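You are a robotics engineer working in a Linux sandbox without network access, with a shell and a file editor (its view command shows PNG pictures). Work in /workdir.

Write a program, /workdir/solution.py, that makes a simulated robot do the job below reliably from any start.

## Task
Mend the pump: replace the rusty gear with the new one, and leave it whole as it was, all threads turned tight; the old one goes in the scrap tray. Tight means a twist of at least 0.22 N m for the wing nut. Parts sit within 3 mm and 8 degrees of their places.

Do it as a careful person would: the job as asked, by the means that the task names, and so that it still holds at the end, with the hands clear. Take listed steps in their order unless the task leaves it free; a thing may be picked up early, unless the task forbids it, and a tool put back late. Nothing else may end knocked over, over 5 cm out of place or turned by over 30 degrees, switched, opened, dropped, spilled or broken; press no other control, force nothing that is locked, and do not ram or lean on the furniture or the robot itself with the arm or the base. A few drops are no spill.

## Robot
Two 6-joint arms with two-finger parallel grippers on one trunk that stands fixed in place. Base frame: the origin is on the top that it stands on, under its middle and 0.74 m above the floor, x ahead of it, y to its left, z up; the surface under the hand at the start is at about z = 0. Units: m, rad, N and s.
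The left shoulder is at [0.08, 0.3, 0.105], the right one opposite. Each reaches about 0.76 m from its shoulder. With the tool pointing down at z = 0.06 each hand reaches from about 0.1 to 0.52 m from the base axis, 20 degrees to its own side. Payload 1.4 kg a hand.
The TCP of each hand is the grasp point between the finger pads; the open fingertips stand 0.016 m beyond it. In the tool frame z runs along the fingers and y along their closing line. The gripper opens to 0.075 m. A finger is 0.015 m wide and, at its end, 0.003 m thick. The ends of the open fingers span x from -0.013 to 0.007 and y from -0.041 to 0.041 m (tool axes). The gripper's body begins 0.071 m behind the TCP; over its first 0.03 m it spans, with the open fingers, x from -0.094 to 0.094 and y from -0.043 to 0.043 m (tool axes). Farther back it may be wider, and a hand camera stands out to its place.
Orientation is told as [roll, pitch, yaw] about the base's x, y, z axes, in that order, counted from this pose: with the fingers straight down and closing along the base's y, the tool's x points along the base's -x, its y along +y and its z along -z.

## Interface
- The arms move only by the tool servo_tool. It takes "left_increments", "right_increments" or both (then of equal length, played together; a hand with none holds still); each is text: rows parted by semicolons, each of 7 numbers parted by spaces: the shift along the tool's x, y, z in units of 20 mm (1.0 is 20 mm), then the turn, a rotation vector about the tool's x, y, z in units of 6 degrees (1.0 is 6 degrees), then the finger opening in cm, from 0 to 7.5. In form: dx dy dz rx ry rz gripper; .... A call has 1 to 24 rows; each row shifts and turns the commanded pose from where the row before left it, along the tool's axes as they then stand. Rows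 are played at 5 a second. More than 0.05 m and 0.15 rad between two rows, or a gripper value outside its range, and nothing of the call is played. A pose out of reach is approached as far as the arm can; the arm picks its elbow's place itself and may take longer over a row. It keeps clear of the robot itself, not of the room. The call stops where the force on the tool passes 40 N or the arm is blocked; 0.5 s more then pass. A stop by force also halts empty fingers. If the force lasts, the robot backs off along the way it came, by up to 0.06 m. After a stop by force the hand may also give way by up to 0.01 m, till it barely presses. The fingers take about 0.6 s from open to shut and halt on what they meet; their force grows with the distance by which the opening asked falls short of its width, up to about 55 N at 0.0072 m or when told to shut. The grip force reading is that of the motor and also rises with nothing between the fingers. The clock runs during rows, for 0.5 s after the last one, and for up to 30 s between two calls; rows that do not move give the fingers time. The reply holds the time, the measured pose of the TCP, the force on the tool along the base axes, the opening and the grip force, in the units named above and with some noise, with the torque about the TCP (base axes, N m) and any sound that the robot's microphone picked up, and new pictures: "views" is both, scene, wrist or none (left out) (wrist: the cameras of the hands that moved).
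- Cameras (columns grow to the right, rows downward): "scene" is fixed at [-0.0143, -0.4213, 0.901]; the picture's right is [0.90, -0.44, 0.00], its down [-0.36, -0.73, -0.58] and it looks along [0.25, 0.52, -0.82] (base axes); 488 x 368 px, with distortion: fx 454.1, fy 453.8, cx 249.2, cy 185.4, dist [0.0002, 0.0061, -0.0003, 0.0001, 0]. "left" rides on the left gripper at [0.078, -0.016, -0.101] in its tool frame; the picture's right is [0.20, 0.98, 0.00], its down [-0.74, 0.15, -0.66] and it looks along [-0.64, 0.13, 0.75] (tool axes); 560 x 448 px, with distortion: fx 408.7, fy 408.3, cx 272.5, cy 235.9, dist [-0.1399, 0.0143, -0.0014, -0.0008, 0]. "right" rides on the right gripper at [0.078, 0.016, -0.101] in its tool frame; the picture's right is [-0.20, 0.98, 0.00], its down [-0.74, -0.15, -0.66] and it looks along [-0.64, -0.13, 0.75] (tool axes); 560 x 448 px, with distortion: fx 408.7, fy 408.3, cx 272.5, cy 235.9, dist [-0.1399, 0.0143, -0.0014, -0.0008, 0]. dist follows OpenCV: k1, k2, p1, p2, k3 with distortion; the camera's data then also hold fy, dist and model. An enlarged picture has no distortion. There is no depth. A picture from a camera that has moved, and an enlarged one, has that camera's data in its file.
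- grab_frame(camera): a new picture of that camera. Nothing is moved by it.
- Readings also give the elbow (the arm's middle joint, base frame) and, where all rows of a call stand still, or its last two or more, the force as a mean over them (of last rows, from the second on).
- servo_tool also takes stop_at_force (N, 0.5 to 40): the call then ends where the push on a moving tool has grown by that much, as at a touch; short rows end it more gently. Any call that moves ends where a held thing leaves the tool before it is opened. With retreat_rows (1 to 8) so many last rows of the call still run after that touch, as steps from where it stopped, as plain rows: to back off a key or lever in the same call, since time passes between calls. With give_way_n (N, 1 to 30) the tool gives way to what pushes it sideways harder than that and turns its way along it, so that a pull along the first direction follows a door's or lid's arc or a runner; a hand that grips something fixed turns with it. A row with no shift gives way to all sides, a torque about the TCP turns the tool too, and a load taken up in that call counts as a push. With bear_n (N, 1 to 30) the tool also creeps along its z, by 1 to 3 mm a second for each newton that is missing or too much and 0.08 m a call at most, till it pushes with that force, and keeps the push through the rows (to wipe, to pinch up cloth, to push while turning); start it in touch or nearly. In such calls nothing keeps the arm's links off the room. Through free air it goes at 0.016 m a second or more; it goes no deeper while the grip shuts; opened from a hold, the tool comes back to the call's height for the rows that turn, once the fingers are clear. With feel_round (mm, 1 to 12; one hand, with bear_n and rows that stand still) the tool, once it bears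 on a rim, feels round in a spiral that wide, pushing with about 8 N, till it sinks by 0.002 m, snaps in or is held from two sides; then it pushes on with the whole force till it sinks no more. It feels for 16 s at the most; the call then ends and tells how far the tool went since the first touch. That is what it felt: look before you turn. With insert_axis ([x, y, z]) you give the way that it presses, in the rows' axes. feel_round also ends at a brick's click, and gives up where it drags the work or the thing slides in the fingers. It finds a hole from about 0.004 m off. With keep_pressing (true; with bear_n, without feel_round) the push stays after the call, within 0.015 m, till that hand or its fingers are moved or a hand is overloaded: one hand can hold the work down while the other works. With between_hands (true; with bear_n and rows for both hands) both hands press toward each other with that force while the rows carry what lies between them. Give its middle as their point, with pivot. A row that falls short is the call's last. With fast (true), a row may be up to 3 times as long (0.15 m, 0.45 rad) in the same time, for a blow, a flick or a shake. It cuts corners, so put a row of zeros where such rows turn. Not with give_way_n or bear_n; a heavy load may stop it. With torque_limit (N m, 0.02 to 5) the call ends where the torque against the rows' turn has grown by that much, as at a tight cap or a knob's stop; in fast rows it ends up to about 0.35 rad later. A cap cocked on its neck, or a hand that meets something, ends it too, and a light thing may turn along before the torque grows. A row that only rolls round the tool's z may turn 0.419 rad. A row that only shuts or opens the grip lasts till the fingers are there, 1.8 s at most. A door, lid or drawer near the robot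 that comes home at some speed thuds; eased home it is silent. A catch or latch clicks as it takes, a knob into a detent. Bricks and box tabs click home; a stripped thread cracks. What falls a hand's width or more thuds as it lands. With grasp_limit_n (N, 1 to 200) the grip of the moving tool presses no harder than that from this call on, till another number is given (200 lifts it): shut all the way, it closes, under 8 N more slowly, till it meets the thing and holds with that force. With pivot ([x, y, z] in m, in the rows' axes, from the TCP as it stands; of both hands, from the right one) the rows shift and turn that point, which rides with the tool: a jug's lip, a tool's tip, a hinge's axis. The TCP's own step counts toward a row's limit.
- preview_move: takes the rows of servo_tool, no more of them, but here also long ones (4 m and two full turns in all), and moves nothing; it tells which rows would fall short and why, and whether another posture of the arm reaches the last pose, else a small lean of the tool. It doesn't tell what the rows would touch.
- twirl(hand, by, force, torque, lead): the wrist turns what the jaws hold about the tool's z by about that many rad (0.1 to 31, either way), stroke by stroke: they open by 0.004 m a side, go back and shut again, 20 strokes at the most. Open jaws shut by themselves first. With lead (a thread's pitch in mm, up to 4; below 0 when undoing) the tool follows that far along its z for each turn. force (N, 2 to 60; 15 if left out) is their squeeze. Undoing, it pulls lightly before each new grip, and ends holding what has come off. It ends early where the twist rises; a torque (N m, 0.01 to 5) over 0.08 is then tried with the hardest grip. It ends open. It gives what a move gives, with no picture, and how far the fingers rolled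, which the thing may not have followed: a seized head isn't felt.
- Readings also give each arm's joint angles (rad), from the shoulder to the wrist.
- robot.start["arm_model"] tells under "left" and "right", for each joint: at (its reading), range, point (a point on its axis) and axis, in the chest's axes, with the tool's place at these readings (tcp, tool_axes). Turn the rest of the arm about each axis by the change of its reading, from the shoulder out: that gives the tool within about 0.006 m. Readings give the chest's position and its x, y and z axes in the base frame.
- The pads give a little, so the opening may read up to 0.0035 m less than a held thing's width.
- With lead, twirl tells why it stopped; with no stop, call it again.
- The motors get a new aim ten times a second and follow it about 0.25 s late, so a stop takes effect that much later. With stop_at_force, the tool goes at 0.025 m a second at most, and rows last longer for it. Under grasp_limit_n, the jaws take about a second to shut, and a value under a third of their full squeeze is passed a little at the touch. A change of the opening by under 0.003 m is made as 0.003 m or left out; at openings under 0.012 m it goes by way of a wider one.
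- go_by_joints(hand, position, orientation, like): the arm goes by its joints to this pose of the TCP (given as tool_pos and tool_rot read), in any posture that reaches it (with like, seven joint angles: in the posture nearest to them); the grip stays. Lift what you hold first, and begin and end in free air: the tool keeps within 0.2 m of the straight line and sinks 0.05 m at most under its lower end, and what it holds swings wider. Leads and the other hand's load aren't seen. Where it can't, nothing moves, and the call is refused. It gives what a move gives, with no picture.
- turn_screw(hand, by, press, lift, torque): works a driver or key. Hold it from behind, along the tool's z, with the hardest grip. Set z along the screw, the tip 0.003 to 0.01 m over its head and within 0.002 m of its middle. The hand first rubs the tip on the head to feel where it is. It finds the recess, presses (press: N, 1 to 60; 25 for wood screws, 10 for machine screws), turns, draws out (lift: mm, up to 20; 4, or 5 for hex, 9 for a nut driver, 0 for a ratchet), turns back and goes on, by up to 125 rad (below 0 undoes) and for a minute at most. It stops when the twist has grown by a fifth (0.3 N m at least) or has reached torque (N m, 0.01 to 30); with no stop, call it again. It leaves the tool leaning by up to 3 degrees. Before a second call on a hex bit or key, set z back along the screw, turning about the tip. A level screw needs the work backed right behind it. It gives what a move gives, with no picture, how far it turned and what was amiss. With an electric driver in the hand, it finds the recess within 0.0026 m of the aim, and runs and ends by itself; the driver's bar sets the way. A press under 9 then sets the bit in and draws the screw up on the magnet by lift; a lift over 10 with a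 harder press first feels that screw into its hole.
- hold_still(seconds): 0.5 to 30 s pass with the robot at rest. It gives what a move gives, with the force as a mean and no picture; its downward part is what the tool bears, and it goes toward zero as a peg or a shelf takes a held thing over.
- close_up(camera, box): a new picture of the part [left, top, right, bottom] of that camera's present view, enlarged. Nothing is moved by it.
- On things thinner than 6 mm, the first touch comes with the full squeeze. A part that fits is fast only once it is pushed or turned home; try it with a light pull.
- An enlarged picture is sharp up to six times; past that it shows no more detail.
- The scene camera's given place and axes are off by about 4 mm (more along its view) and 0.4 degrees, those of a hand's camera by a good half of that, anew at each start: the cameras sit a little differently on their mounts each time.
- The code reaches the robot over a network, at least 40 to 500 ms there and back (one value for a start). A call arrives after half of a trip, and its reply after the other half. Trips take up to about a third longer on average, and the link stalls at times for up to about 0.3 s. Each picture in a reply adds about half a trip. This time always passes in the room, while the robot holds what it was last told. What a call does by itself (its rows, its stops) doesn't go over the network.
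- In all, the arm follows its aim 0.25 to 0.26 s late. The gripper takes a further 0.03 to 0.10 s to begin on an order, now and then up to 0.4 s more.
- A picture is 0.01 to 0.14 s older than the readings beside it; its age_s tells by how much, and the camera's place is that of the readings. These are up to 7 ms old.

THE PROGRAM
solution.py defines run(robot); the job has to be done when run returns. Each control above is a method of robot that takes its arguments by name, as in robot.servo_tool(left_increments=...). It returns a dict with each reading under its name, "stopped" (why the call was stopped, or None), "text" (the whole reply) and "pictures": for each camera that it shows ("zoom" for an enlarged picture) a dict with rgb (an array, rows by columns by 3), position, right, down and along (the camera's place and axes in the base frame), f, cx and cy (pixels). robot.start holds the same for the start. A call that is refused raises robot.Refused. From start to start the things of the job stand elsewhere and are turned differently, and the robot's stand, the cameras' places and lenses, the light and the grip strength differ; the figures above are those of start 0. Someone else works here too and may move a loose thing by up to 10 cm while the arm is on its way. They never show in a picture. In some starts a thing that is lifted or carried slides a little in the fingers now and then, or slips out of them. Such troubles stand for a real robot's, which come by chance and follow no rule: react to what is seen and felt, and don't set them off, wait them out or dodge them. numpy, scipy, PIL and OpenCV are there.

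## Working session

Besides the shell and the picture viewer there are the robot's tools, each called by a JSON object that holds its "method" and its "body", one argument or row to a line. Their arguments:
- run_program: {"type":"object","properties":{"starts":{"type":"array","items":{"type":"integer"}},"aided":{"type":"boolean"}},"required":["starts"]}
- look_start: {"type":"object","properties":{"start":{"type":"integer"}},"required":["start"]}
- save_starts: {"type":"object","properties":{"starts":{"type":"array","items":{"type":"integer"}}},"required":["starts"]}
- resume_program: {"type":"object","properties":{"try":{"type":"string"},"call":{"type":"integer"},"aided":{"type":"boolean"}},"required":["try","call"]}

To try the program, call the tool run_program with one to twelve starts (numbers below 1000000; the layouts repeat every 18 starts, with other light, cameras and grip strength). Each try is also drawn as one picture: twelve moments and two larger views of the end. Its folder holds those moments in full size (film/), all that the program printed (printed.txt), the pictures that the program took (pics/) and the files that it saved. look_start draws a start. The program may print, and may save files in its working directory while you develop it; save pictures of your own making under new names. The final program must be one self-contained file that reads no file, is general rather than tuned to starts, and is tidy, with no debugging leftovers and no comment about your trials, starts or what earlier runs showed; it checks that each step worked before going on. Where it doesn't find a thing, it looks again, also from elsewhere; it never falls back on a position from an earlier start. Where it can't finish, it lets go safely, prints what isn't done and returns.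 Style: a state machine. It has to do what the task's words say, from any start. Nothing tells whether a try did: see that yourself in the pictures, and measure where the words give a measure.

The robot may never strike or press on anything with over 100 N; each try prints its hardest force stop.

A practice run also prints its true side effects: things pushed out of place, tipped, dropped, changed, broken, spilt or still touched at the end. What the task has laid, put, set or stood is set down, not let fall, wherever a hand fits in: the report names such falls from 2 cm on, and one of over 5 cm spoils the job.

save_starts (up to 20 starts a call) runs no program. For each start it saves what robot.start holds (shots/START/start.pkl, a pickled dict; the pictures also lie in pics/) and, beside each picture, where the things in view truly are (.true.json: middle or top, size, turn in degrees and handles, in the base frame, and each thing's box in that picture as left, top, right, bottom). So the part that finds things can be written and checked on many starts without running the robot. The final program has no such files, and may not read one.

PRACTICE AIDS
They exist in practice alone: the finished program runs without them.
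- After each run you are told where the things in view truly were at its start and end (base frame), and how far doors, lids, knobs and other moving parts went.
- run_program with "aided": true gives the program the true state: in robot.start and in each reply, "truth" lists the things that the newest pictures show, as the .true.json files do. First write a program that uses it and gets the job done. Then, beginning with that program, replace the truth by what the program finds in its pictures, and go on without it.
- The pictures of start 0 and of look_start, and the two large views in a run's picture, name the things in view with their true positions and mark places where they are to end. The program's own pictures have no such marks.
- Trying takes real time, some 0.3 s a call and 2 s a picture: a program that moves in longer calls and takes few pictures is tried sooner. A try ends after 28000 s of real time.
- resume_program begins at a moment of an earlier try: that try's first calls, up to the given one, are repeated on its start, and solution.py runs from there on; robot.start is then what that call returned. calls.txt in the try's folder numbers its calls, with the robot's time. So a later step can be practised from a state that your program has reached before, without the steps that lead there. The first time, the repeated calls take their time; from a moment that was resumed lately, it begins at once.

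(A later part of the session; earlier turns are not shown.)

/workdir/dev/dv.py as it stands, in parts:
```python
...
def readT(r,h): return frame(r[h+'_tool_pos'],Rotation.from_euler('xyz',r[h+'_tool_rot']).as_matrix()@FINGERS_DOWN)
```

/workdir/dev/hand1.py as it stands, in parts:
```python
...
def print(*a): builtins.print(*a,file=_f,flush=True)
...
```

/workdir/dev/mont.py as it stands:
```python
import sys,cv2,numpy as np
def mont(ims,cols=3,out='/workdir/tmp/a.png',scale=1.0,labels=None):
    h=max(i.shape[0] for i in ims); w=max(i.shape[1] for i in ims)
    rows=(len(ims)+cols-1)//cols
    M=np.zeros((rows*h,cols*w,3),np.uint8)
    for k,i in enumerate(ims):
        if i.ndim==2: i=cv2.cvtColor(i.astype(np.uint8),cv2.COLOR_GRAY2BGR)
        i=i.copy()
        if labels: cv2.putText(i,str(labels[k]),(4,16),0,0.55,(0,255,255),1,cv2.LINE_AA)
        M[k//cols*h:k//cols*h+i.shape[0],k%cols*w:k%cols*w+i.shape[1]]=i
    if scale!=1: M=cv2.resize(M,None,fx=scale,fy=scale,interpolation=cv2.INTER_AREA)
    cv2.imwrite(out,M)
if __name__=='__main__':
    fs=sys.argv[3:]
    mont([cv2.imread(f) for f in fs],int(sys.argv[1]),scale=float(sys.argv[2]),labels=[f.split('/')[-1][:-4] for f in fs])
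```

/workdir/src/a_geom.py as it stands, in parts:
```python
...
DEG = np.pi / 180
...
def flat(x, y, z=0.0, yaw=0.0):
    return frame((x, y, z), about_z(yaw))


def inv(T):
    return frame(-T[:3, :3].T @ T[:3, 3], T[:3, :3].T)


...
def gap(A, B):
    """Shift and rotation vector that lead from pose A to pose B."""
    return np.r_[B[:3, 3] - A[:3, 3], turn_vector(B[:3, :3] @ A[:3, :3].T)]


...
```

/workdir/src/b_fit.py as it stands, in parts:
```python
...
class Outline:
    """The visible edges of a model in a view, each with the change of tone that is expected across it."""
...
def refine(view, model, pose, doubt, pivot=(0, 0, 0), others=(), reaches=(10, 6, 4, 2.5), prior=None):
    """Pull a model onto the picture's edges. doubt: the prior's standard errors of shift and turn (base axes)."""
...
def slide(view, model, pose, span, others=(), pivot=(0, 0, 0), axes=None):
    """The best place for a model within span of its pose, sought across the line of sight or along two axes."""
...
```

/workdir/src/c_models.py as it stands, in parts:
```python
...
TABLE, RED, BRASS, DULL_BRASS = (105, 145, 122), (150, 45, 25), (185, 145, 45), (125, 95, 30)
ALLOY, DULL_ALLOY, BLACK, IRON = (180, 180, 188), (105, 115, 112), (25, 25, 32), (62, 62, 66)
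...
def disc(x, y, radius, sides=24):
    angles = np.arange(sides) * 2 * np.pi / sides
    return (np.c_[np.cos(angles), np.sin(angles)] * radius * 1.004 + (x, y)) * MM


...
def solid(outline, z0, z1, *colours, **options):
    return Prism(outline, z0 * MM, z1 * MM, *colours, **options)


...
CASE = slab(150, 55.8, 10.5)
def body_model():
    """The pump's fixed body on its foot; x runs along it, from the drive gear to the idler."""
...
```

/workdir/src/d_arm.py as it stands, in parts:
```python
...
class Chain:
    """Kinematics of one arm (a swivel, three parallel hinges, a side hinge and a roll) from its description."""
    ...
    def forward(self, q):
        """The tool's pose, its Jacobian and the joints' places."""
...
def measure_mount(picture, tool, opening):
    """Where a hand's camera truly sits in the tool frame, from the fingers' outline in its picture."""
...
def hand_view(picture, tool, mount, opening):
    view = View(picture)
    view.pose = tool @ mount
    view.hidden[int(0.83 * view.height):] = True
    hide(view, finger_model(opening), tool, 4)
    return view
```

```bash
cd /workdir; cat > tmp/err.py <<'EOF'
exec(open('/workdir/dev/dv.py').read())
PUMP={0:(.24,.12),1:(.34,.12),2:(.34,.22),3:(.34,.12),4:(.34,.17),5:(.29,.07),6:(.34,.07),7:(.34,.12),8:(.34,.12),9:(.24,.12),10:(.34,.17),11:(.34,.07),12:(.34,.02),13:(.325,.0567),14:(.29,.07),15:(.34,.12),16:(.34,.12),17:(.29,.07)}
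def whole():
    M=body_model()+[solid(CASE,55,63,BRASS,DULL_BRASS,weight=.5), solid(CASE,63,85,ALLOY,DULL_ALLOY),solid(disc(15,0,11.5),85,90,ALLOY,DULL_ALLOY,weight=0), solid(disc(-15,0,11.5),85,90,BLACK)]
    for s in (-1,1): M+=[solid(disc(62*s,0,10.6),85,93,BLACK,weight=.5)]
    return M
M=whole(); out=[]
for d in sorted(glob.glob('/workdir/runs/010_*')):
    n=int(d.split('start')[1]); L=pickle.load(open(d+'/log.pkl','rb')); st=L[0][2]
    P=flat(*PUMP[n%18],0,-(135 if n%18==13 else 90)*DEG)
    mounts={h:measure_mount(st['pictures'][h],readT(st,h),st[h+'_width']) for h in ('left','right')}
    print(n,[round(m[1],2) for m in mounts.values()])
    for k,(tag,h,r) in enumerate(L[1:]):
        if h not in r.get('pictures',{}): continue
        T=readT(r,h); v=hand_view(r['pictures'][h],T,mounts[h][0],r[h+'_width'])
        if len(Outline(v,M,P))<200: continue
        p,_=slide(v,M,P,.03,pivot=(0,0,.07)); f=refine(v,M,p,[.01]*3+[.06]*3,pivot=(0,0,.07),prior=P,reaches=(14,10,6,4,2.5))
        C=gap(T,P@inv(f.pose)@T)
        if f.score>.35:
            print('  ',h[0],k,'%.2f'%f.score,f.edges,np.round(C*[1e3,1e3,1e3,57,57,57],1),np.round(f.spread[3:]*57,1)); out.append((n,h,r[h+'_joint angles'],C,f,T,P))
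pickle.dump([(a,b,c,d,e.information,e.pose,T,P) for a,b,c,d,e,T,P in out],open('/workdir/tmp/err.pkl','wb'))
EOF
python3 tmp/err.py
```

```text
36 [0.64, 0.71]
   r 5 0.61 643 [ 3.2 -8.6 -9.1 -1.7  1.  -1.7] [0.4 0.2 0.2]
   r 6 0.60 700 [ 4.2 -9.  -3.9 -3.3  1.9 -1.9] [0.2 0.2 0.2]
   r 7 0.63 700 [ 2.7 -7.2 -6.9 -3.7  1.9 -1.7] [0.2 0.2 0.1]
   r 8 0.60 700 [  6.6 -10.5  -6.8  -3.    1.8  -2. ] [0.3 0.2 0.2]
   r 9 0.59 700 [ 5.1 -9.8 -2.8 -3.   1.7 -2.1] [0.3 0.2 0.2]
   l 15 0.59 551 [ 0.1 -5.4  1.1  0.9 -2.1 -2.6] [0.3 0.2 0.1]
   l 16 0.58 429 [-2.  -4.9  0.9 -0.3 -2.9 -2.5] [0.3 0.2 0.1]
   l 17 0.60 700 [ 2.3 -2.2  1.1  0.7 -1.6 -2.6] [0.2 0.2 0.1]
   l 18 0.57 428 [-0.2 -3.4  1.8  0.8 -2.5 -2.3] [0.3 0.2 0.1]
   l 19 0.62 700 [ 1.  -1.  -0.3  1.  -2.  -2.5] [0.2 0.2 0.1]
   l 20 0.60 700 [ 3.4 -2.3 -0.5 -0.  -1.2 -3. ] [0.2 0.2 0.1]
38 [0.66, 0.73]
   r 5 0.58 700 [ 2.6  1.5  6.2 -1.7 -2.4  2.4] [0.4 0.3 0.3]
   r 6 0.64 700 [ 5.1 -0.6 -2.4 -1.5 -2.2  3. ] [0.4 0.3 0.2]
   r 7 0.64 622 [ 1.5  3.5  3.  -2.9 -2.1  2.2] [0.4 0.3 0.4]
   r 8 0.62 700 [ 5.2 -0.5 -2.1 -2.1 -2.4  2.2] [0.3 0.3 0.3]
   r 9 0.64 307 [10.7  4.   2.9 -1.8  0.5  3. ] [0.9 1.3 0.4]
   l 11 0.61 700 [ 1.4  3.2  1.2  3.2 -1.3 -3. ] [0.2 0.2 0.1]
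   l 13 0.62 669 [-0.8  0.3 -0.3  3.3 -1.6 -3.1] [0.3 0.2 0.2]
   l 14 0.62 700 [ 2.2  4.5  1.6  3.  -0.5 -3.3] [0.3 0.2 0.2]
   l 15 0.62 606 [ 5.5 -6.8  4.7  1.4 -3.6 -3. ] [0.3 0.2 0.2]
   l 17 0.60 700 [ 3.3  0.5  1.8  3.  -2.2 -2.6] [0.2 0.2 0.2]
   l 18 0.60 700 [ 3.2 -1.3  5.1  3.2 -2.4 -2.3] [0.2 0.2 0.2]
   l 19 0.59 700 [ 1.   0.1  0.1  3.3 -2.7 -2.6] [0.2 0.2 0.1]
   l 20 0.61 700 [ 3.9  1.2  0.8  2.3 -2.2 -3.3] [0.2 0.2 0.2]
   l 21 0.60 293 [-5.9  7.8 -2.1  2.2 -0.  -3.3] [0.6 0.4 0.4]
39 [0.63, 0.74]
   r 4 0.55 164 [ -0.  -13.2  -8.   -1.7  -0.4   0.3] [1.7 1.4 1.5]
   r 5 0.59 700 [ 6.7 -9.4  0.8 -3.1 -1.8  0.4] [0.4 0.3 0.3]
   r 6 0.64 700 [ 4.4 -6.1 -3.  -3.8 -0.7  0.5] [0.3 0.2 0.2]
   r 7 0.55 675 [ 3.4 -6.5 -1.1 -4.1 -0.5  0.5] [0.3 0.3 0.3]
   r 8 0.61 700 [ 7.5 -7.6 -6.1 -3.8 -0.5  0.2] [0.2 0.3 0.2]
   r 9 0.63 700 [ 5.6 -7.  -3.  -3.3 -0.8  0.9] [0.4 0.2 0.2]
   l 11 0.59 606 [-0.1  0.7  3.4  0.2 -2.3 -0.9] [0.3 0.2 0.3]
   l 14 0.63 602 [ 1.3  1.5  2.4  0.4 -2.4 -1. ] [0.3 0.3 0.3]
   l 15 0.61 700 [-3.  -7.7  1.9 -1.3 -1.7 -0.6] [0.2 0.2 0.2]
   l 16 0.60 358 [-8.7 -7.9  3.3 -2.5 -0.9 -1.1] [0.6 0.4 0.7]
   l 17 0.57 700 [-0.9 -4.7  1.5 -0.9 -2.2 -0.9] [0.2 0.2 0.1]
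   l 18 0.59 649 [-1.6 -6.3  3.4 -0.8 -1.7 -1.1] [0.2 0.2 0.2]
   l 19 0.58 700 [-1.1 -3.9  2.  -0.6 -2.3 -0.7] [0.2 0.2 0.2]
   l 20 0.60 700 [-0.2 -5.1 -0.5 -1.4 -1.9 -1.1] [0.2 0.2 0.2]
41 [0.75, 0.74]
   r 5 0.57 659 [ 1.9 -7.3  1.7 -2.4  0.3  1.1] [0.3 0.3 0.2]
   r 6 0.61 700 [ 2.5 -5.5 -3.4 -2.1  0.9  1.2] [0.2 0.2 0.1]
   r 7 0.61 639 [ 1.6 -1.7 -5.1 -2.9  0.9  1.2] [0.2 0.2 0.1]
   r 8 0.60 700 [ 4.6 -7.5 -6.4 -1.8  0.8  1.5] [0.2 0.2 0.2]
   r 9 0.61 700 [ 2.5 -5.1 -2.1 -1.8  1.   1.1] [0.2 0.2 0.1]
   l 15 0.65 700 [-3.8 -4.5 -2.1 -0.9  1.  -1.2] [0.2 0.2 0.2]
   l 16 0.63 700 [-8.  -4.  -2.5  0.   0.9 -1.6] [0.3 0.2 0.2]
   l 17 0.62 700 [-3.4 -3.6 -2.3 -0.9  0.7 -1.5] [0.2 0.1 0.1]
   l 18 0.60 418 [-5.3 -4.5 -2.7 -0.6 -0.2 -1.6] [0.3 0.2 0.2]
   l 19 0.63 700 [-3.5 -2.4 -2.2 -0.9  0.5 -1.5] [0.2 0.2 0.1]
   l 20 0.63 700 [-2.6 -4.  -3.7 -1.5  1.1 -1.2] [0.2 0.2 0.1]
42 [0.68, 0.65]
   r 4 0.61 669 [-4.1  5.1  4.7 -2.9  0.5  2.7] [0.5 0.3 0.7]
   r 5 0.59 700 [-0.9 -2.2  1.8 -2.4 -0.7  3.5] [0.3 0.2 0.2]
   r 6 0.63 700 [ 1.4 -2.9 -1.9 -2.   0.6  3.9] [0.2 0.2 0.1]
   r 7 0.57 629 [-0.1  2.2 -1.6 -2.9  0.2  3.2] [0.2 0.2 0.1]
   r 8 0.62 700 [ 3.9 -6.  -4.1 -1.6  0.9  3.8] [0.3 0.3 0.2]
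   r 9 0.63 700 [ 1.4 -3.  -1.1 -1.3  1.1  3.8] [0.2 0.2 0.1]
   l 11 0.64 365 [-1.7  1.2  2.   0.4 -1.9 -0.6] [0.4 0.3 0.4]
   l 14 0.62 241 [-4.3 -1.   5.1  1.4 -2.  -0.6] [1.2 1.  0.7]
   l 15 0.65 700 [-2.3 -6.7  2.8 -0.1 -1.5 -0.7] [0.2 0.2 0.2]
   l 16 0.62 700 [-5.7 -6.7  4.8 -1.3 -1.1 -0.6] [0.5 0.2 0.3]
   l 17 0.61 700 [-1.1 -4.1  1.  -0.3 -1.6 -0.9] [0.2 0.2 0.2]
   l 18 0.53 454 [-4.  -5.5  1.1 -0.3 -2.5 -0.8] [0.3 0.2 0.2]
   l 19 0.61 700 [-1.  -3.8  0.9 -0.2 -1.7 -0.6] [0.2 0.2 0.2]
   l 20 0.61 700 [-0.2 -4.3 -0.9 -0.8 -1.3 -1.2] [0.2 0.2 0.2]
44 [0.66, 0.74]
   r 5 0.59 700 [  1.9 -13.6  -5.3  -0.9   1.7  -3.4] [0.3 0.3 0.3]
   r 6 0.65 700 [ 1.7 -8.4 -3.4 -1.7  2.3 -3.4] [0.3 0.2 0.2]
   r 7 0.55 660 [ 0.4 -9.2 -2.9 -2.   2.8 -3.2] [0.3 0.3 0.2]
   r 8 0.63 700 [ 5.  -7.9 -3.5 -1.8  3.  -3.4] [0.3 0.3 0.3]
   r 9 0.64 700 [ 2.4 -8.  -2.2 -1.7  2.  -3.6] [0.4 0.2 0.2]
   l 11 0.60 566 [ 0.4 -2.3  5.9 -2.  -5.6 -0.4] [0.3 0.3 0.3]
   l 14 0.64 622 [ 1.6  1.2  4.4 -1.2 -6.  -0.4] [0.3 0.3 0.3]
   l 15 0.63 700 [-11.3 -19.3   4.1  -5.2  -2.2  -0.2] [0.3 0.2 0.2]
   l 17 0.59 700 [ -5.  -13.4   5.1  -4.8  -3.7  -0.4] [0.2 0.2 0.1]
   l 18 0.58 655 [ -5.5 -12.9   7.7  -4.3  -3.2  -0.5] [0.2 0.2 0.2]
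   l 19 0.60 700 [ -6.  -13.    9.3  -4.6  -3.8  -0.6] [0.2 0.2 0.1]
   l 20 0.61 700 [ -4.5 -14.6   1.1  -5.2  -3.2  -0.2] [0.2 0.2 0.2]
45 [0.72, 0.71]
   r 5 0.58 640 [-4.7  7.6 12.  -0.5 -3.1  0. ] [0.4 0.3 0.2]
   r 6 0.57 700 [-2.1  7.7  0.4 -1.1 -2.5  0.5] [0.2 0.2 0.2]
   r 7 0.60 700 [-2.6  9.7  1.9 -1.9 -2.6  0.5] [0.2 0.2 0.1]
   r 8 0.60 700 [-0.5  6.6 -0.5 -1.  -2.3  0. ] [0.2 0.2 0.2]
   r 9 0.56 700 [-2.1  7.8 -0.9 -0.9 -2.6  0.7] [0.2 0.2 0.1]
   l 15 0.56 573 [-10.6   4.3  -4.   -1.4   1.3   8.1] [0.2 0.2 0.2]
   l 16 0.59 587 [-7.7 10.6 -4.2 -1.5  3.4  7.1] [0.3 0.2 0.1]
   l 17 0.61 700 [-6.6  1.  -2.5 -1.7  2.2  7.4] [0.2 0.2 0.1]
   l 18 0.58 577 [-8.4  4.4 -3.8 -1.8  2.9  7.3] [0.2 0.2 0.2]
   l 19 0.63 700 [-2.6 -0.5 -0.6 -1.7  2.8  7.1] [0.2 0.2 0.1]
   l 20 0.62 700 [-5.   1.1 -2.7 -1.   1.6  8. ] [0.2 0.2 0.2]
48 [0.48, 0.73]
   r 4 0.57 700 [-9.   9.7  4.7  1.1 -0.6 -2.6] [0.4 0.3 0.4]
   r 5 0.55 700 [-14.4   2.6   5.6   2.6   0.7  -1.6] [0.3 0.3 0.2]
   r 6 0.58 700 [-6.4  7.3  1.5  1.7 -0.3 -1.8] [0.2 0.2 0.2]
   r 7 0.51 601 [-7.3  6.5  2.7  1.9  0.2 -1.5] [0.3 0.2 0.2]
   r 8 0.58 700 [-3.1  5.2  3.3  2.1  0.4 -1.7] [0.2 0.2 0.2]
   r 9 0.55 700 [-6.5  7.2 -0.3  1.8 -0.5 -1.8] [0.2 0.2 0.2]
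   l 15 0.64 700 [ 1.9  3.4 -1.3  2.5  0.8 -1.9] [0.3 0.2 0.3]
   l 16 0.62 700 [ 4.3  6.4 -2.4  2.9 -0.9 -1.8] [0.3 0.2 0.2]
   l 17 0.59 700 [ 1.3  5.3 -3.   2.7  0.7 -2. ] [0.2 0.1 0.1]
   l 18 0.58 472 [-0.6  3.7 -3.8  2.7 -0.2 -1.9] [0.3 0.2 0.2]
   l 19 0.60 700 [ 1.8  7.5 -5.7  2.7  0.5 -1.8] [0.2 0.2 0.2]
   l 20 0.60 700 [ 1.8  5.1 -1.9  2.2  0.9 -2. ] [0.2 0.2 0.1]
49 [0.73, 0.61]
   r 4 0.55 700 [-2.   0.3 -1.5 -2.2 -0.8  2.5] [0.5 0.6 0.3]
   r 5 0.56 700 [ 3.5 -2.4  5.6 -2.6 -1.   2.9] [0.3 0.3 0.2]
   r 6 0.61 665 [ 3.5  1.2 -3.4 -3.1  0.   3. ] [0.2 0.2 0.1]
   r 7 0.59 700 [ 1.7  0.9 -1.1 -2.9 -0.4  2.9] [0.2 0.2 0.2]
   r 8 0.57 597 [ 2.6 -3.  -3.3 -2.7 -0.3  2.3] [0.2 0.2 0.2]
   r 9 0.62 637 [ 3.4  1.5 -3.  -2.7  0.5  3.1] [0.2 0.2 0.2]
   l 11 0.63 245 [-1.5  1.  -3.7  0.6  0.7 -2.4] [0.7 0.8 0.4]
   l 15 0.63 700 [ 4.1  0.8 -0.1  2.   0.3 -2.8] [0.3 0.3 0.3]
   l 16 0.64 700 [ 4.  -0.8  1.1  2.5 -1.4 -2.1] [0.3 0.3 0.4]
   l 17 0.63 700 [ 2.5  1.9 -3.   2.3 -0.4 -2.6] [0.2 0.2 0.2]
   l 18 0.61 700 [ 2.2  0.1 -2.4  2.3 -0.2 -2.6] [0.2 0.2 0.1]
   l 19 0.60 700 [ 2.5  4.  -4.7  2.4 -0.6 -2.2] [0.2 0.2 0.2]
   l 20 0.62 700 [ 3.   1.6 -2.   1.9  0.  -2.7] [0.2 0.2 0.2]
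50 [0.72, 0.74]
   r 5 0.59 700 [-4.8  3.2  3.5 -1.6 -0.8  1.2] [0.3 0.2 0.2]
   r 6 0.64 700 [-1.5  3.3 -4.8 -1.2 -0.5  1.7] [0.2 0.2 0.1]
   r 7 0.62 587 [-2.3  5.7 -4.7 -1.8 -0.6  1.5] [0.2 0.2 0.1]
   r 8 0.63 700 [ 1.6  0.8 -7.4 -0.8 -0.3  1.6] [0.2 0.2 0.2]
   r 9 0.63 700 [-1.2  3.1 -5.  -1.  -0.2  1.6] [0.2 0.2 0.1]
   l 11 0.65 700 [-1.5  1.7 -1.1 -0.3  1.6 -0.4] [0.2 0.2 0.2]
   l 15 0.65 700 [-1.3  4.5 -2.5  0.9  1.8 -0.7] [0.2 0.2 0.2]
   l 16 0.62 700 [ 0.1  7.2 -4.   1.7  0.9 -0.7] [0.2 0.2 0.2]
   l 17 0.63 700 [-1.   4.2 -3.3  1.2  1.4 -0.9] [0.2 0.2 0.1]
   l 18 0.60 456 [-3.2  3.1 -4.7  1.1  0.8 -0.9] [0.2 0.2 0.1]
   l 19 0.60 700 [ 0.1  6.3 -4.8  1.2  1.6 -0.6] [0.2 0.2 0.1]
   l 20 0.60 700 [ 0.   4.3 -2.   0.8  1.8 -0.5] [0.2 0.2 0.1]
51 [0.62, 0.75]
   r 4 0.63 233 [-6.8 -5.3 -3.8 -1.1 -0.1 -0.6] [1.3 0.6 1.2]
   r 5 0.61 700 [-0.6 -4.8 -0.4 -1.9 -0.7  0. ] [0.3 0.3 0.3]
   r 6 0.65 700 [-0.2 -2.  -3.5 -2.3  0.1  0.3] [0.3 0.2 0.2]
   r 7 0.56 700 [-0.4 -2.8 -2.1 -2.4  0.5  0.2] [0.3 0.2 0.3]
   r 8 0.63 700 [ 1.7 -3.2 -5.  -2.2  0.3 -0.1] [0.3 0.3 0.3]
   r 9 0.64 700 [ 0.3 -2.9 -4.4 -1.7  0.   0.3] [0.4 0.2 0.2]
   l 11 0.59 657 [-1.2  0.3 -0.4  0.1  2.6  1.9] [0.2 0.2 0.3]
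   l 14 0.62 559 [-1.2 -2.1 -1.6 -1.   2.4  1.5] [0.4 0.3 0.3]
   l 15 0.62 700 [-0.1  8.9 -3.2  1.9  2.   1.9] [0.2 0.2 0.2]
   l 16 0.61 700 [ 4.8 12.2 -5.9  1.9  1.1  1.5] [0.3 0.2 0.2]
   l 17 0.59 700 [ 0.4  7.  -4.   1.2  2.4  1.6] [0.2 0.2 0.1]
   l 18 0.59 640 [-0.9  5.5 -4.6  1.2  2.8  1.5] [0.2 0.2 0.1]
   l 19 0.60 700 [ 2.   7.2 -5.3  1.4  2.5  1.9] [0.2 0.2 0.2]
   l 20 0.60 700 [ 1.1  6.2 -2.3  1.1  2.3  1.7] [0.2 0.2 0.2]
53 [0.7, 0.71]
   r 5 0.57 700 [ -1.9 -17.2  -5.5  -2.    3.   -2.2] [0.3 0.2 0.2]
   r 6 0.62 700 [ -1.1 -12.2  -5.5  -1.9   3.4  -2.4] [0.2 0.2 0.1]
   r 7 0.62 652 [-2.3 -9.6 -9.  -2.4  3.7 -2.2] [0.2 0.2 0.1]
   r 8 0.63 700 [  3.2 -13.3  -7.8  -1.8   3.6  -2.2] [0.2 0.2 0.2]
   r 9 0.62 700 [ -0.2 -11.7  -3.6  -1.9   3.1  -2.9] [0.2 0.2 0.1]
   l 15 0.65 700 [ 0.2 -3.5  0.1  0.3  0.1 -2.7] [0.2 0.2 0.2]
   l 16 0.61 700 [-2.6 -4.2  0.8  0.6 -0.4 -2.6] [0.3 0.2 0.2]
   l 17 0.61 700 [-0.7 -2.1 -1.5  0.3 -0.4 -2.7] [0.2 0.2 0.1]
   l 18 0.58 427 [-2.3 -3.5 -0.9  0.6 -1.2 -2.7] [0.3 0.2 0.1]
   l 19 0.61 700 [-0.4  0.  -2.5  0.4 -0.9 -2.4] [0.2 0.2 0.1]
   l 20 0.59 700 [-0.4 -2.  -1.6 -0.3 -0.  -2.5] [0.2 0.2 0.1]
```

```bash
cd /workdir; cat > tmp/err2.py <<'EOF'
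exec(open('/workdir/dev/dv.py').read())
D=pickle.load(open('/workdir/tmp/err.pkl','rb'))
st=pickle.load(open('/workdir/shots/1/start.pkl','rb'))
res=[];resq=[]
for n in sorted({d[0] for d in D}):
  L=pickle.load(open(glob.glob('/workdir/runs/010_start%d'%n)[0]+'/log.pkl','rb')); st=L[0][2]
  for h in ('left','right'):
    ch=Chain(st,h); items=[d for d in D if d[0]==n and d[1]==h and np.sqrt(np.diag(np.linalg.inv(d[4])))[3:].max()<.45*DEG]
    A=[];b=[];Js=[]
    for _,_,q,C,info,fp,T,P in items:
        q=np.array(q)[ch.joints]; F,J,_=ch.forward(q)
        W=np.diag([1/1.5e-3]*3+[1/(.35*DEG)]*3)
        A.append(W@J); b.append(W@C); Js.append((J,C,gap(F,T),q))
    A=np.vstack(A+[np.eye(6)/(3*DEG)]); b=np.r_[np.concatenate(b),np.zeros(6)]
    x=np.linalg.lstsq(A,b,rcond=None)[0]
    r=np.array([C-J@x for J,C,_,_ in Js])*[1e3,1e3,1e3,57,57,57]; res.append(r)
    print(n,h[0],np.round(x/DEG,1),'rms',np.round(np.sqrt((r**2).mean(0)),1),'fk-read',np.round(np.abs([g for _,_,g,_ in Js]).max(0)*[1e3,1e3,1e3,57,57,57],1))
    if h=='left' and n in(39,44,51): print(np.round(r,1))
print(np.sqrt((np.vstack(res)**2).mean(0)),np.vstack(res).mean(0))
EOF
python3 tmp/err2.py
```

```text
36 l [ 2.  -0.3  0.3 -0.9  1.6 -1.1] rms [2.2 1.  0.7 0.3 0.5 0.1] fk-read [0.5 0.4 0.3 0.1 0.1 0.1]
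36 r [-1.6  1.  -0.   2.2 -0.3  0.5] rms [1.7 1.9 2.5 0.8 0.2 0.1] fk-read [0.4 0.5 0.3 0.  0.  0.1]
38 l [ 2.2 -0.6  0.1 -1.   3.1 -1.5] rms [0.8 2.  0.5 0.3 0.2 0.1] fk-read [0.3 0.6 0.6 0.1 0.1 0.1]
38 r [ 0.9  1.2 -1.3  0.9  2.2 -2.4] rms [2.4 1.  1.2 0.4 0.1 0.2] fk-read [0.3 0.4 0.5 0.1 0.1 0.1]
39 l [ 1.  -1.5  0.9 -1.6  0.3 -0. ] rms [1.6 2.6 1.5 0.2 0.2 0.2] fk-read [0.2 0.6 0.5 0.1 0.1 0.1]
[[-1.9  3.8  1.9 -0.  -0.1  0.1]
 [-1.3  3.4  1.9 -0.2 -0.3 -0.1]
 [-3.3 -4.2  1.2  0.1  0.1  0.3]
 [-0.2 -0.5 -1.4  0.1 -0.2 -0. ]
 [-1.1 -1.4 -0.6  0.2  0.3 -0.2]
 [ 0.5  0.3 -1.6  0.4 -0.3  0.3]
 [-0.1 -1.3 -1.8 -0.4  0.1 -0.2]]
39 r [-0.1  1.5 -1.1  2.2  2.4 -1.3] rms [1.5 1.7 1.5 0.3 0.2 0.1] fk-read [0.5 0.5 0.3 0.1 0.1 0.1]
41 l [ 0.4 -0.3  0.7 -0.6 -1.4 -0.7] rms [2.1 0.5 1.  0.2 0.4 0.1] fk-read [0.3 0.4 0.6 0.1 0.1 0.1]
41 r [-0.7  1.3 -0.9  1.9 -0.1 -2. ] rms [1.2 2.3 1.2 0.4 0.1 0.1] fk-read [0.5 0.4 0.3 0.1 0.1 0.1]
42 l [ 1.2 -1.   0.8 -1.3  0.8  0.2] rms [2.2 2.3 1.7 0.3 0.4 0.2] fk-read [0.6 0.4 0.5 0.1 0.1 0.1]
42 r [-0.2  1.3 -1.2  1.7 -0.3 -3.9] rms [2.2 1.9 0.7 0.4 0.4 0.2] fk-read [0.3 0.3 0.3 0.1 0.1 0.1]
44 l [ 1.2 -4.   2.3 -3.8 -1.9  1.2] rms [3.3 6.6 2.7 0.3 0.3 0.1] fk-read [0.5 0.4 0.3 0.1 0.1 0.1]
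[[-2.6  8.9  1.5  0.1 -0.2  0. ]
 [-3.4 10.7  3.3  0.  -0.4  0. ]
 [-7.3 -9.8  3.8  0.1  0.3  0.2]
 [-0.9 -1.7 -2.7 -0.1 -0.2  0. ]
 [-1.5 -0.9 -1.3  0.4  0.2  0.2]
 [-0.9 -1.7 -2.3  0.1 -0.5  0.1]
 [-1.2 -3.2 -3.2 -0.7  0.3 -0. ]]
44 r [-1.7  0.8 -0.4  2.2 -0.6  2. ] rms [1.6 2.2 1.4 0.5 0.3 0.1] fk-read [0.4 0.7 0.5 0.1 0.1 0.1]
45 l [-1.2 -0.7  0.8  0.5 -1.   6.9] rms [1.6 1.  1.2 0.2 0.3 0.2] fk-read [0.4 0.3 0.4 0.1 0.  0.2]
45 r [ 2.4  1.7 -2.2  0.5  3.1  1.2] rms [4.2 1.7 0.9 0.4 0.3 0.2] fk-read [0.3 0.3 0.3 0.1 0.1 0.1]
48 l [-0.1  0.9 -0.3  1.4  0.9 -2.4] rms [1.3 1.6 1.2 0.1 0.3 0.1] fk-read [0.5 0.4 0.3 0.1 0.  0.1]
48 r [ 1.2 -0.5 -0.2 -0.5 -0.4  3.3] rms [4.7 2.5 3.  0.4 0.3 0.3] fk-read [0.5 0.4 0.7 0.2 0.1 0.1]
49 l [ 0.3  1.2 -0.6  0.7  1.1 -2.6] rms [0.7 0.8 0.5 0.2 0.2 0.1] fk-read [0.6 0.4 0.5 0.1 0.1 0.1]
49 r [ 0.4  2.2 -2.1  2.   1.  -2.8] rms [1.1 2.  0.5 0.3 0.2 0.3] fk-read [0.6 0.4 0.5 0.1 0.1 0.1]
50 l [-0.8  0.5  0.1  1.1 -0.7 -1.3] rms [1.4 1.8 0.7 0.2 0.3 0.2] fk-read [0.3 0.4 0.2 0.1 0.1 0.1]
50 r [ 0.9  1.2 -0.5  0.2  0.7 -0.9] rms [3.1 1.1 1.6 0.3 0.2 0.1] fk-read [0.5 0.4 0.3 0.1 0.1 0.1]
51 l [-1.3  1.4 -0.6  1.8 -0.1  0.6] rms [2.3 3.4 1.7 0.3 0.2 0.2] fk-read [0.4 0.4 0.2 0.1 0.1 0.1]
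[[ 2.5 -3.8  2.2  0.3 -0.   0.1]
 [ 3.5 -4.5  0.3 -0.2 -0.1 -0.3]
 [ 1.2  3.3 -1.   0.3 -0.   0.2]
 [ 4.2  6.5 -4.  -0.5  0.1 -0.2]
 [ 0.6  0.7  0.3  0.   0.  -0.1]
 [-0.1 -1.7  1.   0.1  0.4 -0.2]
 [ 1.   1.1 -0.2  0.2  0.1  0.2]
 [ 2.1  0.5  0.1 -0.1 -0.  -0.1]]
51 r [ 0.2  1.  -0.5  1.3  1.  -0.2] rms [1.2 0.9 0.9 0.3 0.2 0.1] fk-read [0.3 0.6 0.2 0.1 0.1 0.1]
53 l [ 0.7  0.   0.2 -0.4 -0.1 -2. ] rms [1.5 0.7 0.8 0.1 0.4 0.1] fk-read [0.3 0.5 0.4 0.1 0.1 0.1]
53 r [-2.1  0.7  0.2  2.6 -1.7  0.9] rms [1.4 3.3 1.2 0.4 0.2 0.1] fk-read [0.2 0.3 0.7 0.1 0.1 0.1]
[2.1933 2.4125 1.4559 0.3325 0.2865 0.1619] [-0.2365 -0.0202 -0.0824  0.0084 -0.0251  0.0166]
```

```bash
cd /workdir; cat > tmp/err2.py <<'EOF'
exec(open('/workdir/dev/dv.py').read())
D=pickle.load(open('/workdir/tmp/err.pkl','rb'))
G=[]
for n in sorted({d[0] for d in D}):
  L=pickle.load(open(glob.glob('/workdir/runs/010_start%d'%n)[0]+'/log.pkl','rb')); st=L[0][2]
  for h in ('left','right'):
    ch=Chain(st,h); items=[d for d in D if d[0]==n and d[1]==h and np.sqrt(np.diag(np.linalg.inv(d[4])))[3:].max()<.45*DEG]
    G.append((n,h,ch,[(np.array(q)[ch.joints],C,info,fp,T,P) for _,_,q,C,info,fp,T,P in items]))
def skew(v): return np.array([[0,-v[2],v[1]],[v[2],0,-v[0]],[-v[1],v[0],0]])
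def design(ch,q,T,kind):
    F,J,pts=ch.forward(q); R=T[:3,:3]; cols=[J]; sd=[np.array([1.2,1.2,1.2,2,2,3])*DEG]
    if 'rot' in kind:
        back=R[:,2]*kind['rot']; cols.append(np.vstack([-skew(back)@R,R])[:,:2]); sd.append(np.ones(2)*2*DEG)
    if 'tr' in kind: cols.append(np.vstack([R,np.zeros((3,3))])); sd.append(np.ones(3)*kind['tr'])
    if 'base' in kind:
        cols.append(np.vstack([np.c_[np.eye(3),-skew(T[:3,3]-ch.base)[:,:2]],np.c_[np.zeros((3,3)),np.eye(3)[:,:2]]])); sd.append(np.r_[[kind['base']]*3,[kind['base']/.25]*2])
    if 'gain' in kind: cols.append(J*(q-[0,.3,1.5,1.3,1.57,0])); sd.append(np.ones(6)*kind['gain'])
    return np.hstack(cols),np.concatenate(sd)
def test(kind,show=False):
    res=[];loo=[];xs=[]
    for n,h,ch,items in G:
        W=np.diag([1/1.0e-3]*3+[1/(.3*DEG)]*3); X=[design(ch,q,T,kind) for q,C,info,fp,T,P in items]; sd=X[0][1]
        def fit(ix): return np.linalg.lstsq(np.vstack([W@X[i][0] for i in ix]+[np.diag(1/sd)]),np.r_[np.concatenate([W@items[i][1] for i in ix]),np.zeros(len(sd))],rcond=None)[0]
        N=range(len(items)); x=fit(N); xs.append(x)
        r=np.array([items[i][1]-X[i][0]@x for i in N])*[1e3,1e3,1e3,57,57,57]; res.append(r)
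        loo+=[(items[i][1]-X[i][0]@fit([j for j in N if j!=i]))*[1e3,1e3,1e3,57,57,57] for i in N]
        if show: print(n,h[0],np.round(x[:8]/DEG,1),np.round(x[8:]*1e3,1),'rms',np.round(np.sqrt((r**2).mean(0)),1))
    print(kind,np.round(np.sqrt((np.vstack(res)**2).mean(0)),2),'loo',np.round(np.sqrt((np.vstack(loo)**2).mean(0)),2))
test({})
for b in (0,.05,.1,.13,.16,.2): test({'rot':b})
test({'rot':.13,'tr':.002}); test({'rot':.13,'tr':.002,'base':.002}); test({'rot':.13,'tr':.002,'gain':.01});test({'rot':.13,'tr':.002,'gain':.02,'base':.001})
test({'rot':.13,'tr':.002},True)
EOF
python3 tmp/err2.py
```

```text
{} [2.17 2.41 1.42 0.34 0.31 0.17] loo [2.46 2.75 1.87 0.41 0.35 0.2 ]
{'rot': 0} [2.12 2.4  1.31 0.34 0.28 0.18] loo [2.49 2.79 1.79 0.52 0.41 0.24]
{'rot': 0.05} [2.11 2.38 1.31 0.36 0.3  0.18] loo [2.47 2.77 1.78 0.52 0.4  0.23]
{'rot': 0.1} [2.01 2.33 1.34 0.37 0.33 0.18] loo [2.37 2.77 1.8  0.51 0.41 0.22]
{'rot': 0.13} [1.93 2.3  1.37 0.38 0.35 0.18] loo [2.29 2.78 1.81 0.51 0.42 0.22]
{'rot': 0.16} [1.86 2.27 1.39 0.38 0.36 0.18] loo [2.23 2.8  1.83 0.5  0.44 0.22]
{'rot': 0.2} [1.78 2.24 1.42 0.38 0.37 0.18] loo [2.18 2.83 1.85 0.49 0.44 0.22]
{'rot': 0.13, 'tr': 0.002} [1.64 2.1  1.43 0.35 0.29 0.17] loo [2.25 3.04 1.99 0.51 0.4  0.22]
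{'rot': 0.13, 'tr': 0.002, 'base': 0.002} [0.68 0.9  0.83 0.29 0.23 0.17] loo [1.36 1.91 1.65 0.47 0.33 0.22]
{'rot': 0.13, 'tr': 0.002, 'gain': 0.01} [1.39 1.45 1.06 0.31 0.3  0.27] loo [2.11 2.54 1.81 0.53 0.45 0.36]
{'rot': 0.13, 'tr': 0.002, 'gain': 0.02, 'base': 0.001} [0.86 0.98 0.84 0.27 0.26 0.21] loo [1.74 2.31 1.72 0.55 0.46 0.35]
36 l [ 1.3 -1.   0.9 -1.2  1.1 -1.8 -0.3  0.5] [-3.9 -1.5 -0.9] rms [0.7 0.7 0.3 0.3 0.3 0.1]
36 r [-1.4  0.3  0.1  2.4 -0.4  0.7  0.1  0.5] [-3.3 -1.8  3.3] rms [1.7 1.2 1.5 0.7 0.3 0.2]
38 l [ 2.4 -0.7  0.4 -1.2  3.1 -1.3 -0.1  0. ] [-0.6  0.9 -1.1] rms [0.9 1.7 0.5 0.3 0.2 0.1]
38 r [ 0.9  0.9 -0.9  0.9  2.4 -2.4 -0.1 -0.2] [-2.4 -0.  -0.3] rms [0.8 1.  1.3 0.4 0.1 0.2]
39 l [ 1.4 -1.4  0.7 -0.9  0.6  0.4  0.2 -0.7] [-0.6  1.6  0.8] rms [1.4 2.3 1.4 0.2 0.2 0.2]
39 r [-0.2  1.2 -1.1  2.4  2.4 -1.4 -0.1  0.1] [-1.8  1.1  1.6] rms [1.2 1.3 0.9 0.3 0.2 0.1]
41 l [ 0.3 -0.4  1.3 -0.9 -1.3 -0.8  0.1 -0.1] [-1.6 -0.5 -1.7] rms [1.1 0.5 1.3 0.2 0.4 0.1]
41 r [-0.5  1.2 -1.   2.2  0.3 -1.8 -0.4 -0.1] [-1.  -1.   1.2] rms [0.9 2.1 1.2 0.4 0.2 0.2]
42 l [ 1.2 -1.1  1.  -1.1  0.9  0.2 -0.  -0.3] [-1.3  0.  -0.4] rms [1.8 2.  1.8 0.3 0.5 0.2]
42 r [-0.2  0.7 -0.7  1.6 -0.2 -3.9 -0.1  0.4] [-3.7  0.1  1.1] rms [1.1 1.5 1.  0.4 0.2 0.2]
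44 l [ 2.1 -3.8  1.9 -2.7 -1.1  2.1  0.4 -0.9] [-0.5  3.9  1.8] rms [3.3 6.1 2.4 0.4 0.3 0.2]
44 r [-1.8  0.6 -0.8  2.6 -0.6  1.9  0.   0.2] [-0.9  0.5  2.9] rms [1.5 2.  1.1 0.5 0.3 0.1]
45 l [-1.1 -0.9  0.9  0.6 -0.7  7.   0.3 -0.1] [-1.3  0.4  0.2] rms [1.1 0.9 1.3 0.1 0.3 0.2]
45 r [ 2.3  1.3 -0.8 -0.3  3.   1.1  0.2  0. ] [-3.3  0.2 -4. ] rms [2.6 1.3 1.7 0.4 0.3 0.2]
48 l [-0.2  0.7 -0.2  1.5  0.8 -2.5 -0.   0.2] [-1.5 -0.6  1. ] rms [1.4 1.4 0.8 0.1 0.3 0.1]
48 r [ 1.  -0.4  0.6 -0.7 -0.5  3.1  0.3 -0.5] [-2.1  1.5 -3.9] rms [3.  1.8 3.3 0.6 0.4 0.4]
49 l [ 0.4  1.1 -0.4  0.8  1.4 -2.5  0.1 -0.2] [-0.8  0.4 -0.1] rms [0.7 0.5 0.4 0.1 0.1 0.1]
49 r [ 0.3  2.  -1.7  1.8  1.  -2.9  0.1 -0. ] [-1.1  1.1 -1.1] rms [1.  1.8 0.5 0.3 0.2 0.3]
50 l [-1.   0.6 -0.   1.3 -0.7 -1.5 -0.1 -0.2] [-0.4 -1.2  0.5] rms [1.4 1.5 0.7 0.2 0.3 0.1]
50 r [ 1.   1.   0.3 -0.   1.  -0.8 -0.2 -0.2] [-2.4 -0.2 -1.8] rms [1.8 0.8 2.  0.3 0.3 0.2]
51 l [-1.6  1.5 -1.1  2.2 -0.1  0.2  0.2 -0. ] [-0.1 -2.   2.3] rms [2.4 2.8 1.6 0.3 0.2 0.2]
51 r [ 0.1  0.9 -0.3  1.3  1.  -0.3 -0.  -0. ] [-1.2  1.1  0.1] rms [0.5 0.6 1.  0.3 0.2 0.1]
53 l [ 0.7 -0.   0.7 -0.5  0.1 -2.   0.1 -0.3] [-1.  -0.1 -1.5] rms [0.7 0.4 0.9 0.1 0.4 0.1]
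53 r [-1.9  0.7 -0.4  3.5 -1.3  1.1 -0.3 -0.4] [-0.2 -0.7  2.6] rms [1.1 3.  1.1 0.5 0.3 0.1]
{'rot': 0.13, 'tr': 0.002} [1.64 2.1  1.43 0.35 0.29 0.17] loo [2.25 3.04 1.99 0.51 0.4  0.22]
```

```bash
cd /workdir; python3 - <<'EOF'
s=open('tmp/err2.py').read()
s=s[:s.index('test({})')].replace("    if 'gain' in kind","    if 'shift' in kind: cols.append(np.eye(6)[:,:3]); sd.append(np.ones(3)*kind['shift'])\n    if 'gain' in kind")
s+='''
for k in ({'shift':.005},{'shift':.01},{'shift':.02},{'base':.005},{'shift':.01,'tr':.001},{'shift':.01,'rot':.13},{'shift':.01,'gain':.004}): test(k)
test({'shift':.015},True)
'''
s=s.replace("np.round(x[:8]/DEG,1),np.round(x[8:]*1e3,1)","np.round(x[:6]/DEG,1),np.round(x[6:]*1e3,1)")
open('tmp/err3.py','w').write(s)
EOF
python3 tmp/err3.py
```

```text
{'shift': 0.005} [1.19 1.17 0.77 0.31 0.26 0.16] loo [1.82 1.84 1.53 0.39 0.3  0.19]
{'shift': 0.01} [1.18 1.15 0.76 0.31 0.26 0.16] loo [1.83 1.85 1.69 0.39 0.3  0.19]
{'shift': 0.02} [1.18 1.14 0.75 0.31 0.26 0.16] loo [1.86 1.86 1.77 0.39 0.3  0.19]
{'base': 0.005} [1.17 1.14 0.68 0.3  0.25 0.16] loo [1.76 1.77 1.5  0.4  0.31 0.2 ]
{'shift': 0.01, 'tr': 0.001} [0.72 0.79 0.77 0.3  0.26 0.16] loo [1.3  1.74 1.7  0.39 0.31 0.19]
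{'shift': 0.01, 'rot': 0.13} [1.05 1.05 0.74 0.31 0.27 0.16] loo [1.71 1.74 1.66 0.43 0.35 0.2 ]
{'shift': 0.01, 'gain': 0.004} [1.16 1.11 0.74 0.29 0.25 0.15] loo [1.81 1.84 1.68 0.39 0.31 0.2 ]
36 l [-0.1  0.1 -1.4  0.2  1.1 -3.1] [-5.2 -4.2 -5.8] rms [1.5 0.8 0.9 0.3 0.5 0.1]
36 r [-0.9 -0.2  0.6  3.  -0.2  1.1] [ 6.7  5.9 -2.3] rms [0.9 1.7 0.5 0.7 0.2 0.1]
38 l [ 0.7  0.3  0.  -1.8  2.8 -2.9] [-6.2 -4.7  2.3] rms [0.7 0.4 0.4 0.2 0.2 0.1]
38 r [ 0.   1.  -1.5  1.2  2.  -3.2] [-3.6  3.  -1.4] rms [1.8 1.1 1.2 0.5 0.1 0.2]
39 l [ 0.   0.2 -0.5 -2.   0.  -1. ] [-9.8 -0.3 -0.1] rms [0.7 0.7 1.  0.2 0.2 0.2]
39 r [ 0.3  0.9 -1.6  3.3  2.4 -0.9] [ 4.1  2.5 -4.4] rms [1.4 1.1 0.8 0.3 0.2 0.1]
41 l [-0.6  0.7 -0.8 -0.1 -1.6 -1.7] [-6.  -0.1 -3.7] rms [1.1 0.4 0.5 0.2 0.3 0.1]
41 r [ 0.   1.6 -1.6  2.3  0.  -1.3] [ 3.3 -2.8 -1.9] rms [1.3 1.7 1.2 0.4 0.1 0.1]
42 l [-0.4  0.5 -0.5 -1.6  0.5 -1.3] [-11.1  -2.2   0.3] rms [1.3 0.6 0.7 0.2 0.3 0.2]
42 r [-0.3  1.2 -1.7  2.4 -0.4 -4. ] [ 0.3  1.6 -2.9] rms [2.1 1.8 0.6 0.4 0.4 0.2]
44 l [-0.8  0.4 -1.  -4.9 -2.4 -0.6] [-24.2   1.5   1. ] rms [0.8 0.6 0.7 0.2 0.2 0.1]
44 r [-0.6  0.5 -1.2  3.4 -0.3  3.1] [ 7.1 -0.5 -4.7] rms [0.9 0.8 1.  0.5 0.2 0.1]
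45 l [-0.7  0.7 -1.1  1.  -0.9  7.3] [-2.6  4.9 -5. ] rms [1.1 0.8 0.6 0.2 0.3 0.2]
45 r [-0.   1.9 -1.  -0.8  2.7 -1.1] [-13.4   2.6   5.3] rms [0.9 1.2 0.6 0.4 0.3 0.2]
48 l [ 0.1  0.4 -0.6  2.4  0.9 -2.1] [ 4.1 -2.3 -3.5] rms [1.1 1.1 0.4 0.1 0.3 0.1]
48 r [-0.7  1.2 -2.7  0.  -0.8  1.4] [-13.5   0.2  -4.4] rms [1.2 2.2 0.5 0.4 0.2 0.3]
49 l [ 0.2  0.8 -0.3  0.9  1.1 -2.8] [ 0.9 -2.2 -0.2] rms [0.6 0.8 0.  0.1 0.2 0.1]
49 r [ 1.   2.  -1.7  1.8  1.1 -2.2] [ 2.8 -1.4  1.1] rms [1.3 1.7 0.4 0.2 0.2 0.3]
50 l [ 0.1  0.6 -0.8  1.9 -0.5 -0.5] [ 3.4  2.4 -3.7] rms [1.2 0.8 0.7 0.2 0.3 0.2]
50 r [-0.3  1.9 -1.5  0.5  0.5 -2. ] [-7.4  0.7 -2. ] rms [1.7 1.4 1.1 0.3 0.2 0.1]
51 l [-0.1  0.3 -0.5  2.9  0.1  1.7] [ 9.1  1.3 -3.5] rms [0.7 0.7 1.  0.2 0.1 0.2]
51 r [-0.1  1.  -1.4  2.2  0.9 -0.5] [-1.2  1.6 -4. ] rms [0.9 0.9 0.9 0.3 0.2 0.1]
53 l [-0.   0.5 -0.4 -0.3 -0.2 -2.7] [-4.1 -0.4 -1.3] rms [1.1 0.6 0.4 0.1 0.3 0.1]
53 r [-0.7  1.3 -1.6  3.7 -1.5  2.2] [ 5.6 -5.5 -5.1] rms [1.5 1.9 1.  0.4 0.1 0.1]
{'shift': 0.015} [1.18 1.14 0.75 0.31 0.26 0.16] loo [1.85 1.86 1.75 0.39 0.3  0.19]
```

```bash
cd /workdir; python3 - <<'EOF'
s=open('tmp/err3.py').read()
s=s[:s.index('for k in ({')]
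s+='''
E=[];X=[]
for n,h,ch,items in G:
    kind={'shift':.015,'tr':.0015}
    st=pickle.load(open('/workdir/runs/010_start%d/log.pkl'%n,'rb'))[0][2]
    W=np.diag([1/1.0e-3]*3+[1/(.3*DEG)]*3); A=[design(ch,q,T,kind) for q,C,info,fp,T,P in items]; sd=A[0][1]
    x=np.linalg.lstsq(np.vstack([W@a[0] for a in A]+[np.diag(1/sd)]),np.r_[np.concatenate([W@i[1] for i in items]),np.zeros(len(sd))],rcond=None)[0]
    e=design(ch,np.array(st[h+'_joint angles'])[ch.joints],readT(st,h),kind)[0]@x
    E.append(e[:3]*1e3); X.append(np.r_[x[:6]/DEG,x[6:]*1e3])
E=np.array(E);X=np.array(X)
print(E.mean(0),E.std(0)); print(np.round(X[::2].mean(0),1),np.round(X[1::2].mean(0),1),np.round(X.std(0),1),sep='\\n')
'''
open('tmp/err4.py','w').write(s)
EOF
python3 tmp/err4.py; python3 dev/mont.py 4 0.7 $(ls runs/010_start41/pics/0{12,13,14,15,16,17}_left.png runs/010_start41/pics/00{1,2,3,4,5,6}_right.png 2>/dev/null)
```

```text
[ 0.5944 -1.0461 -2.1528] [2.4193 2.4548 1.6059]
[ 0.1  0.3 -0.3 -0.2  0.1 -0.6 -1.3 -0.2 -0.5 -3.7  0.3 -1.7]
[ 0.4  1.2 -0.9  1.4  0.7 -0.1 -2.5  0.  -0.3  0.9 -3.  -0.8]
[0.5 0.7 0.5 1.9 1.3 2.4 0.8 0.6 0.3 8.1 3.4 2.4]
```

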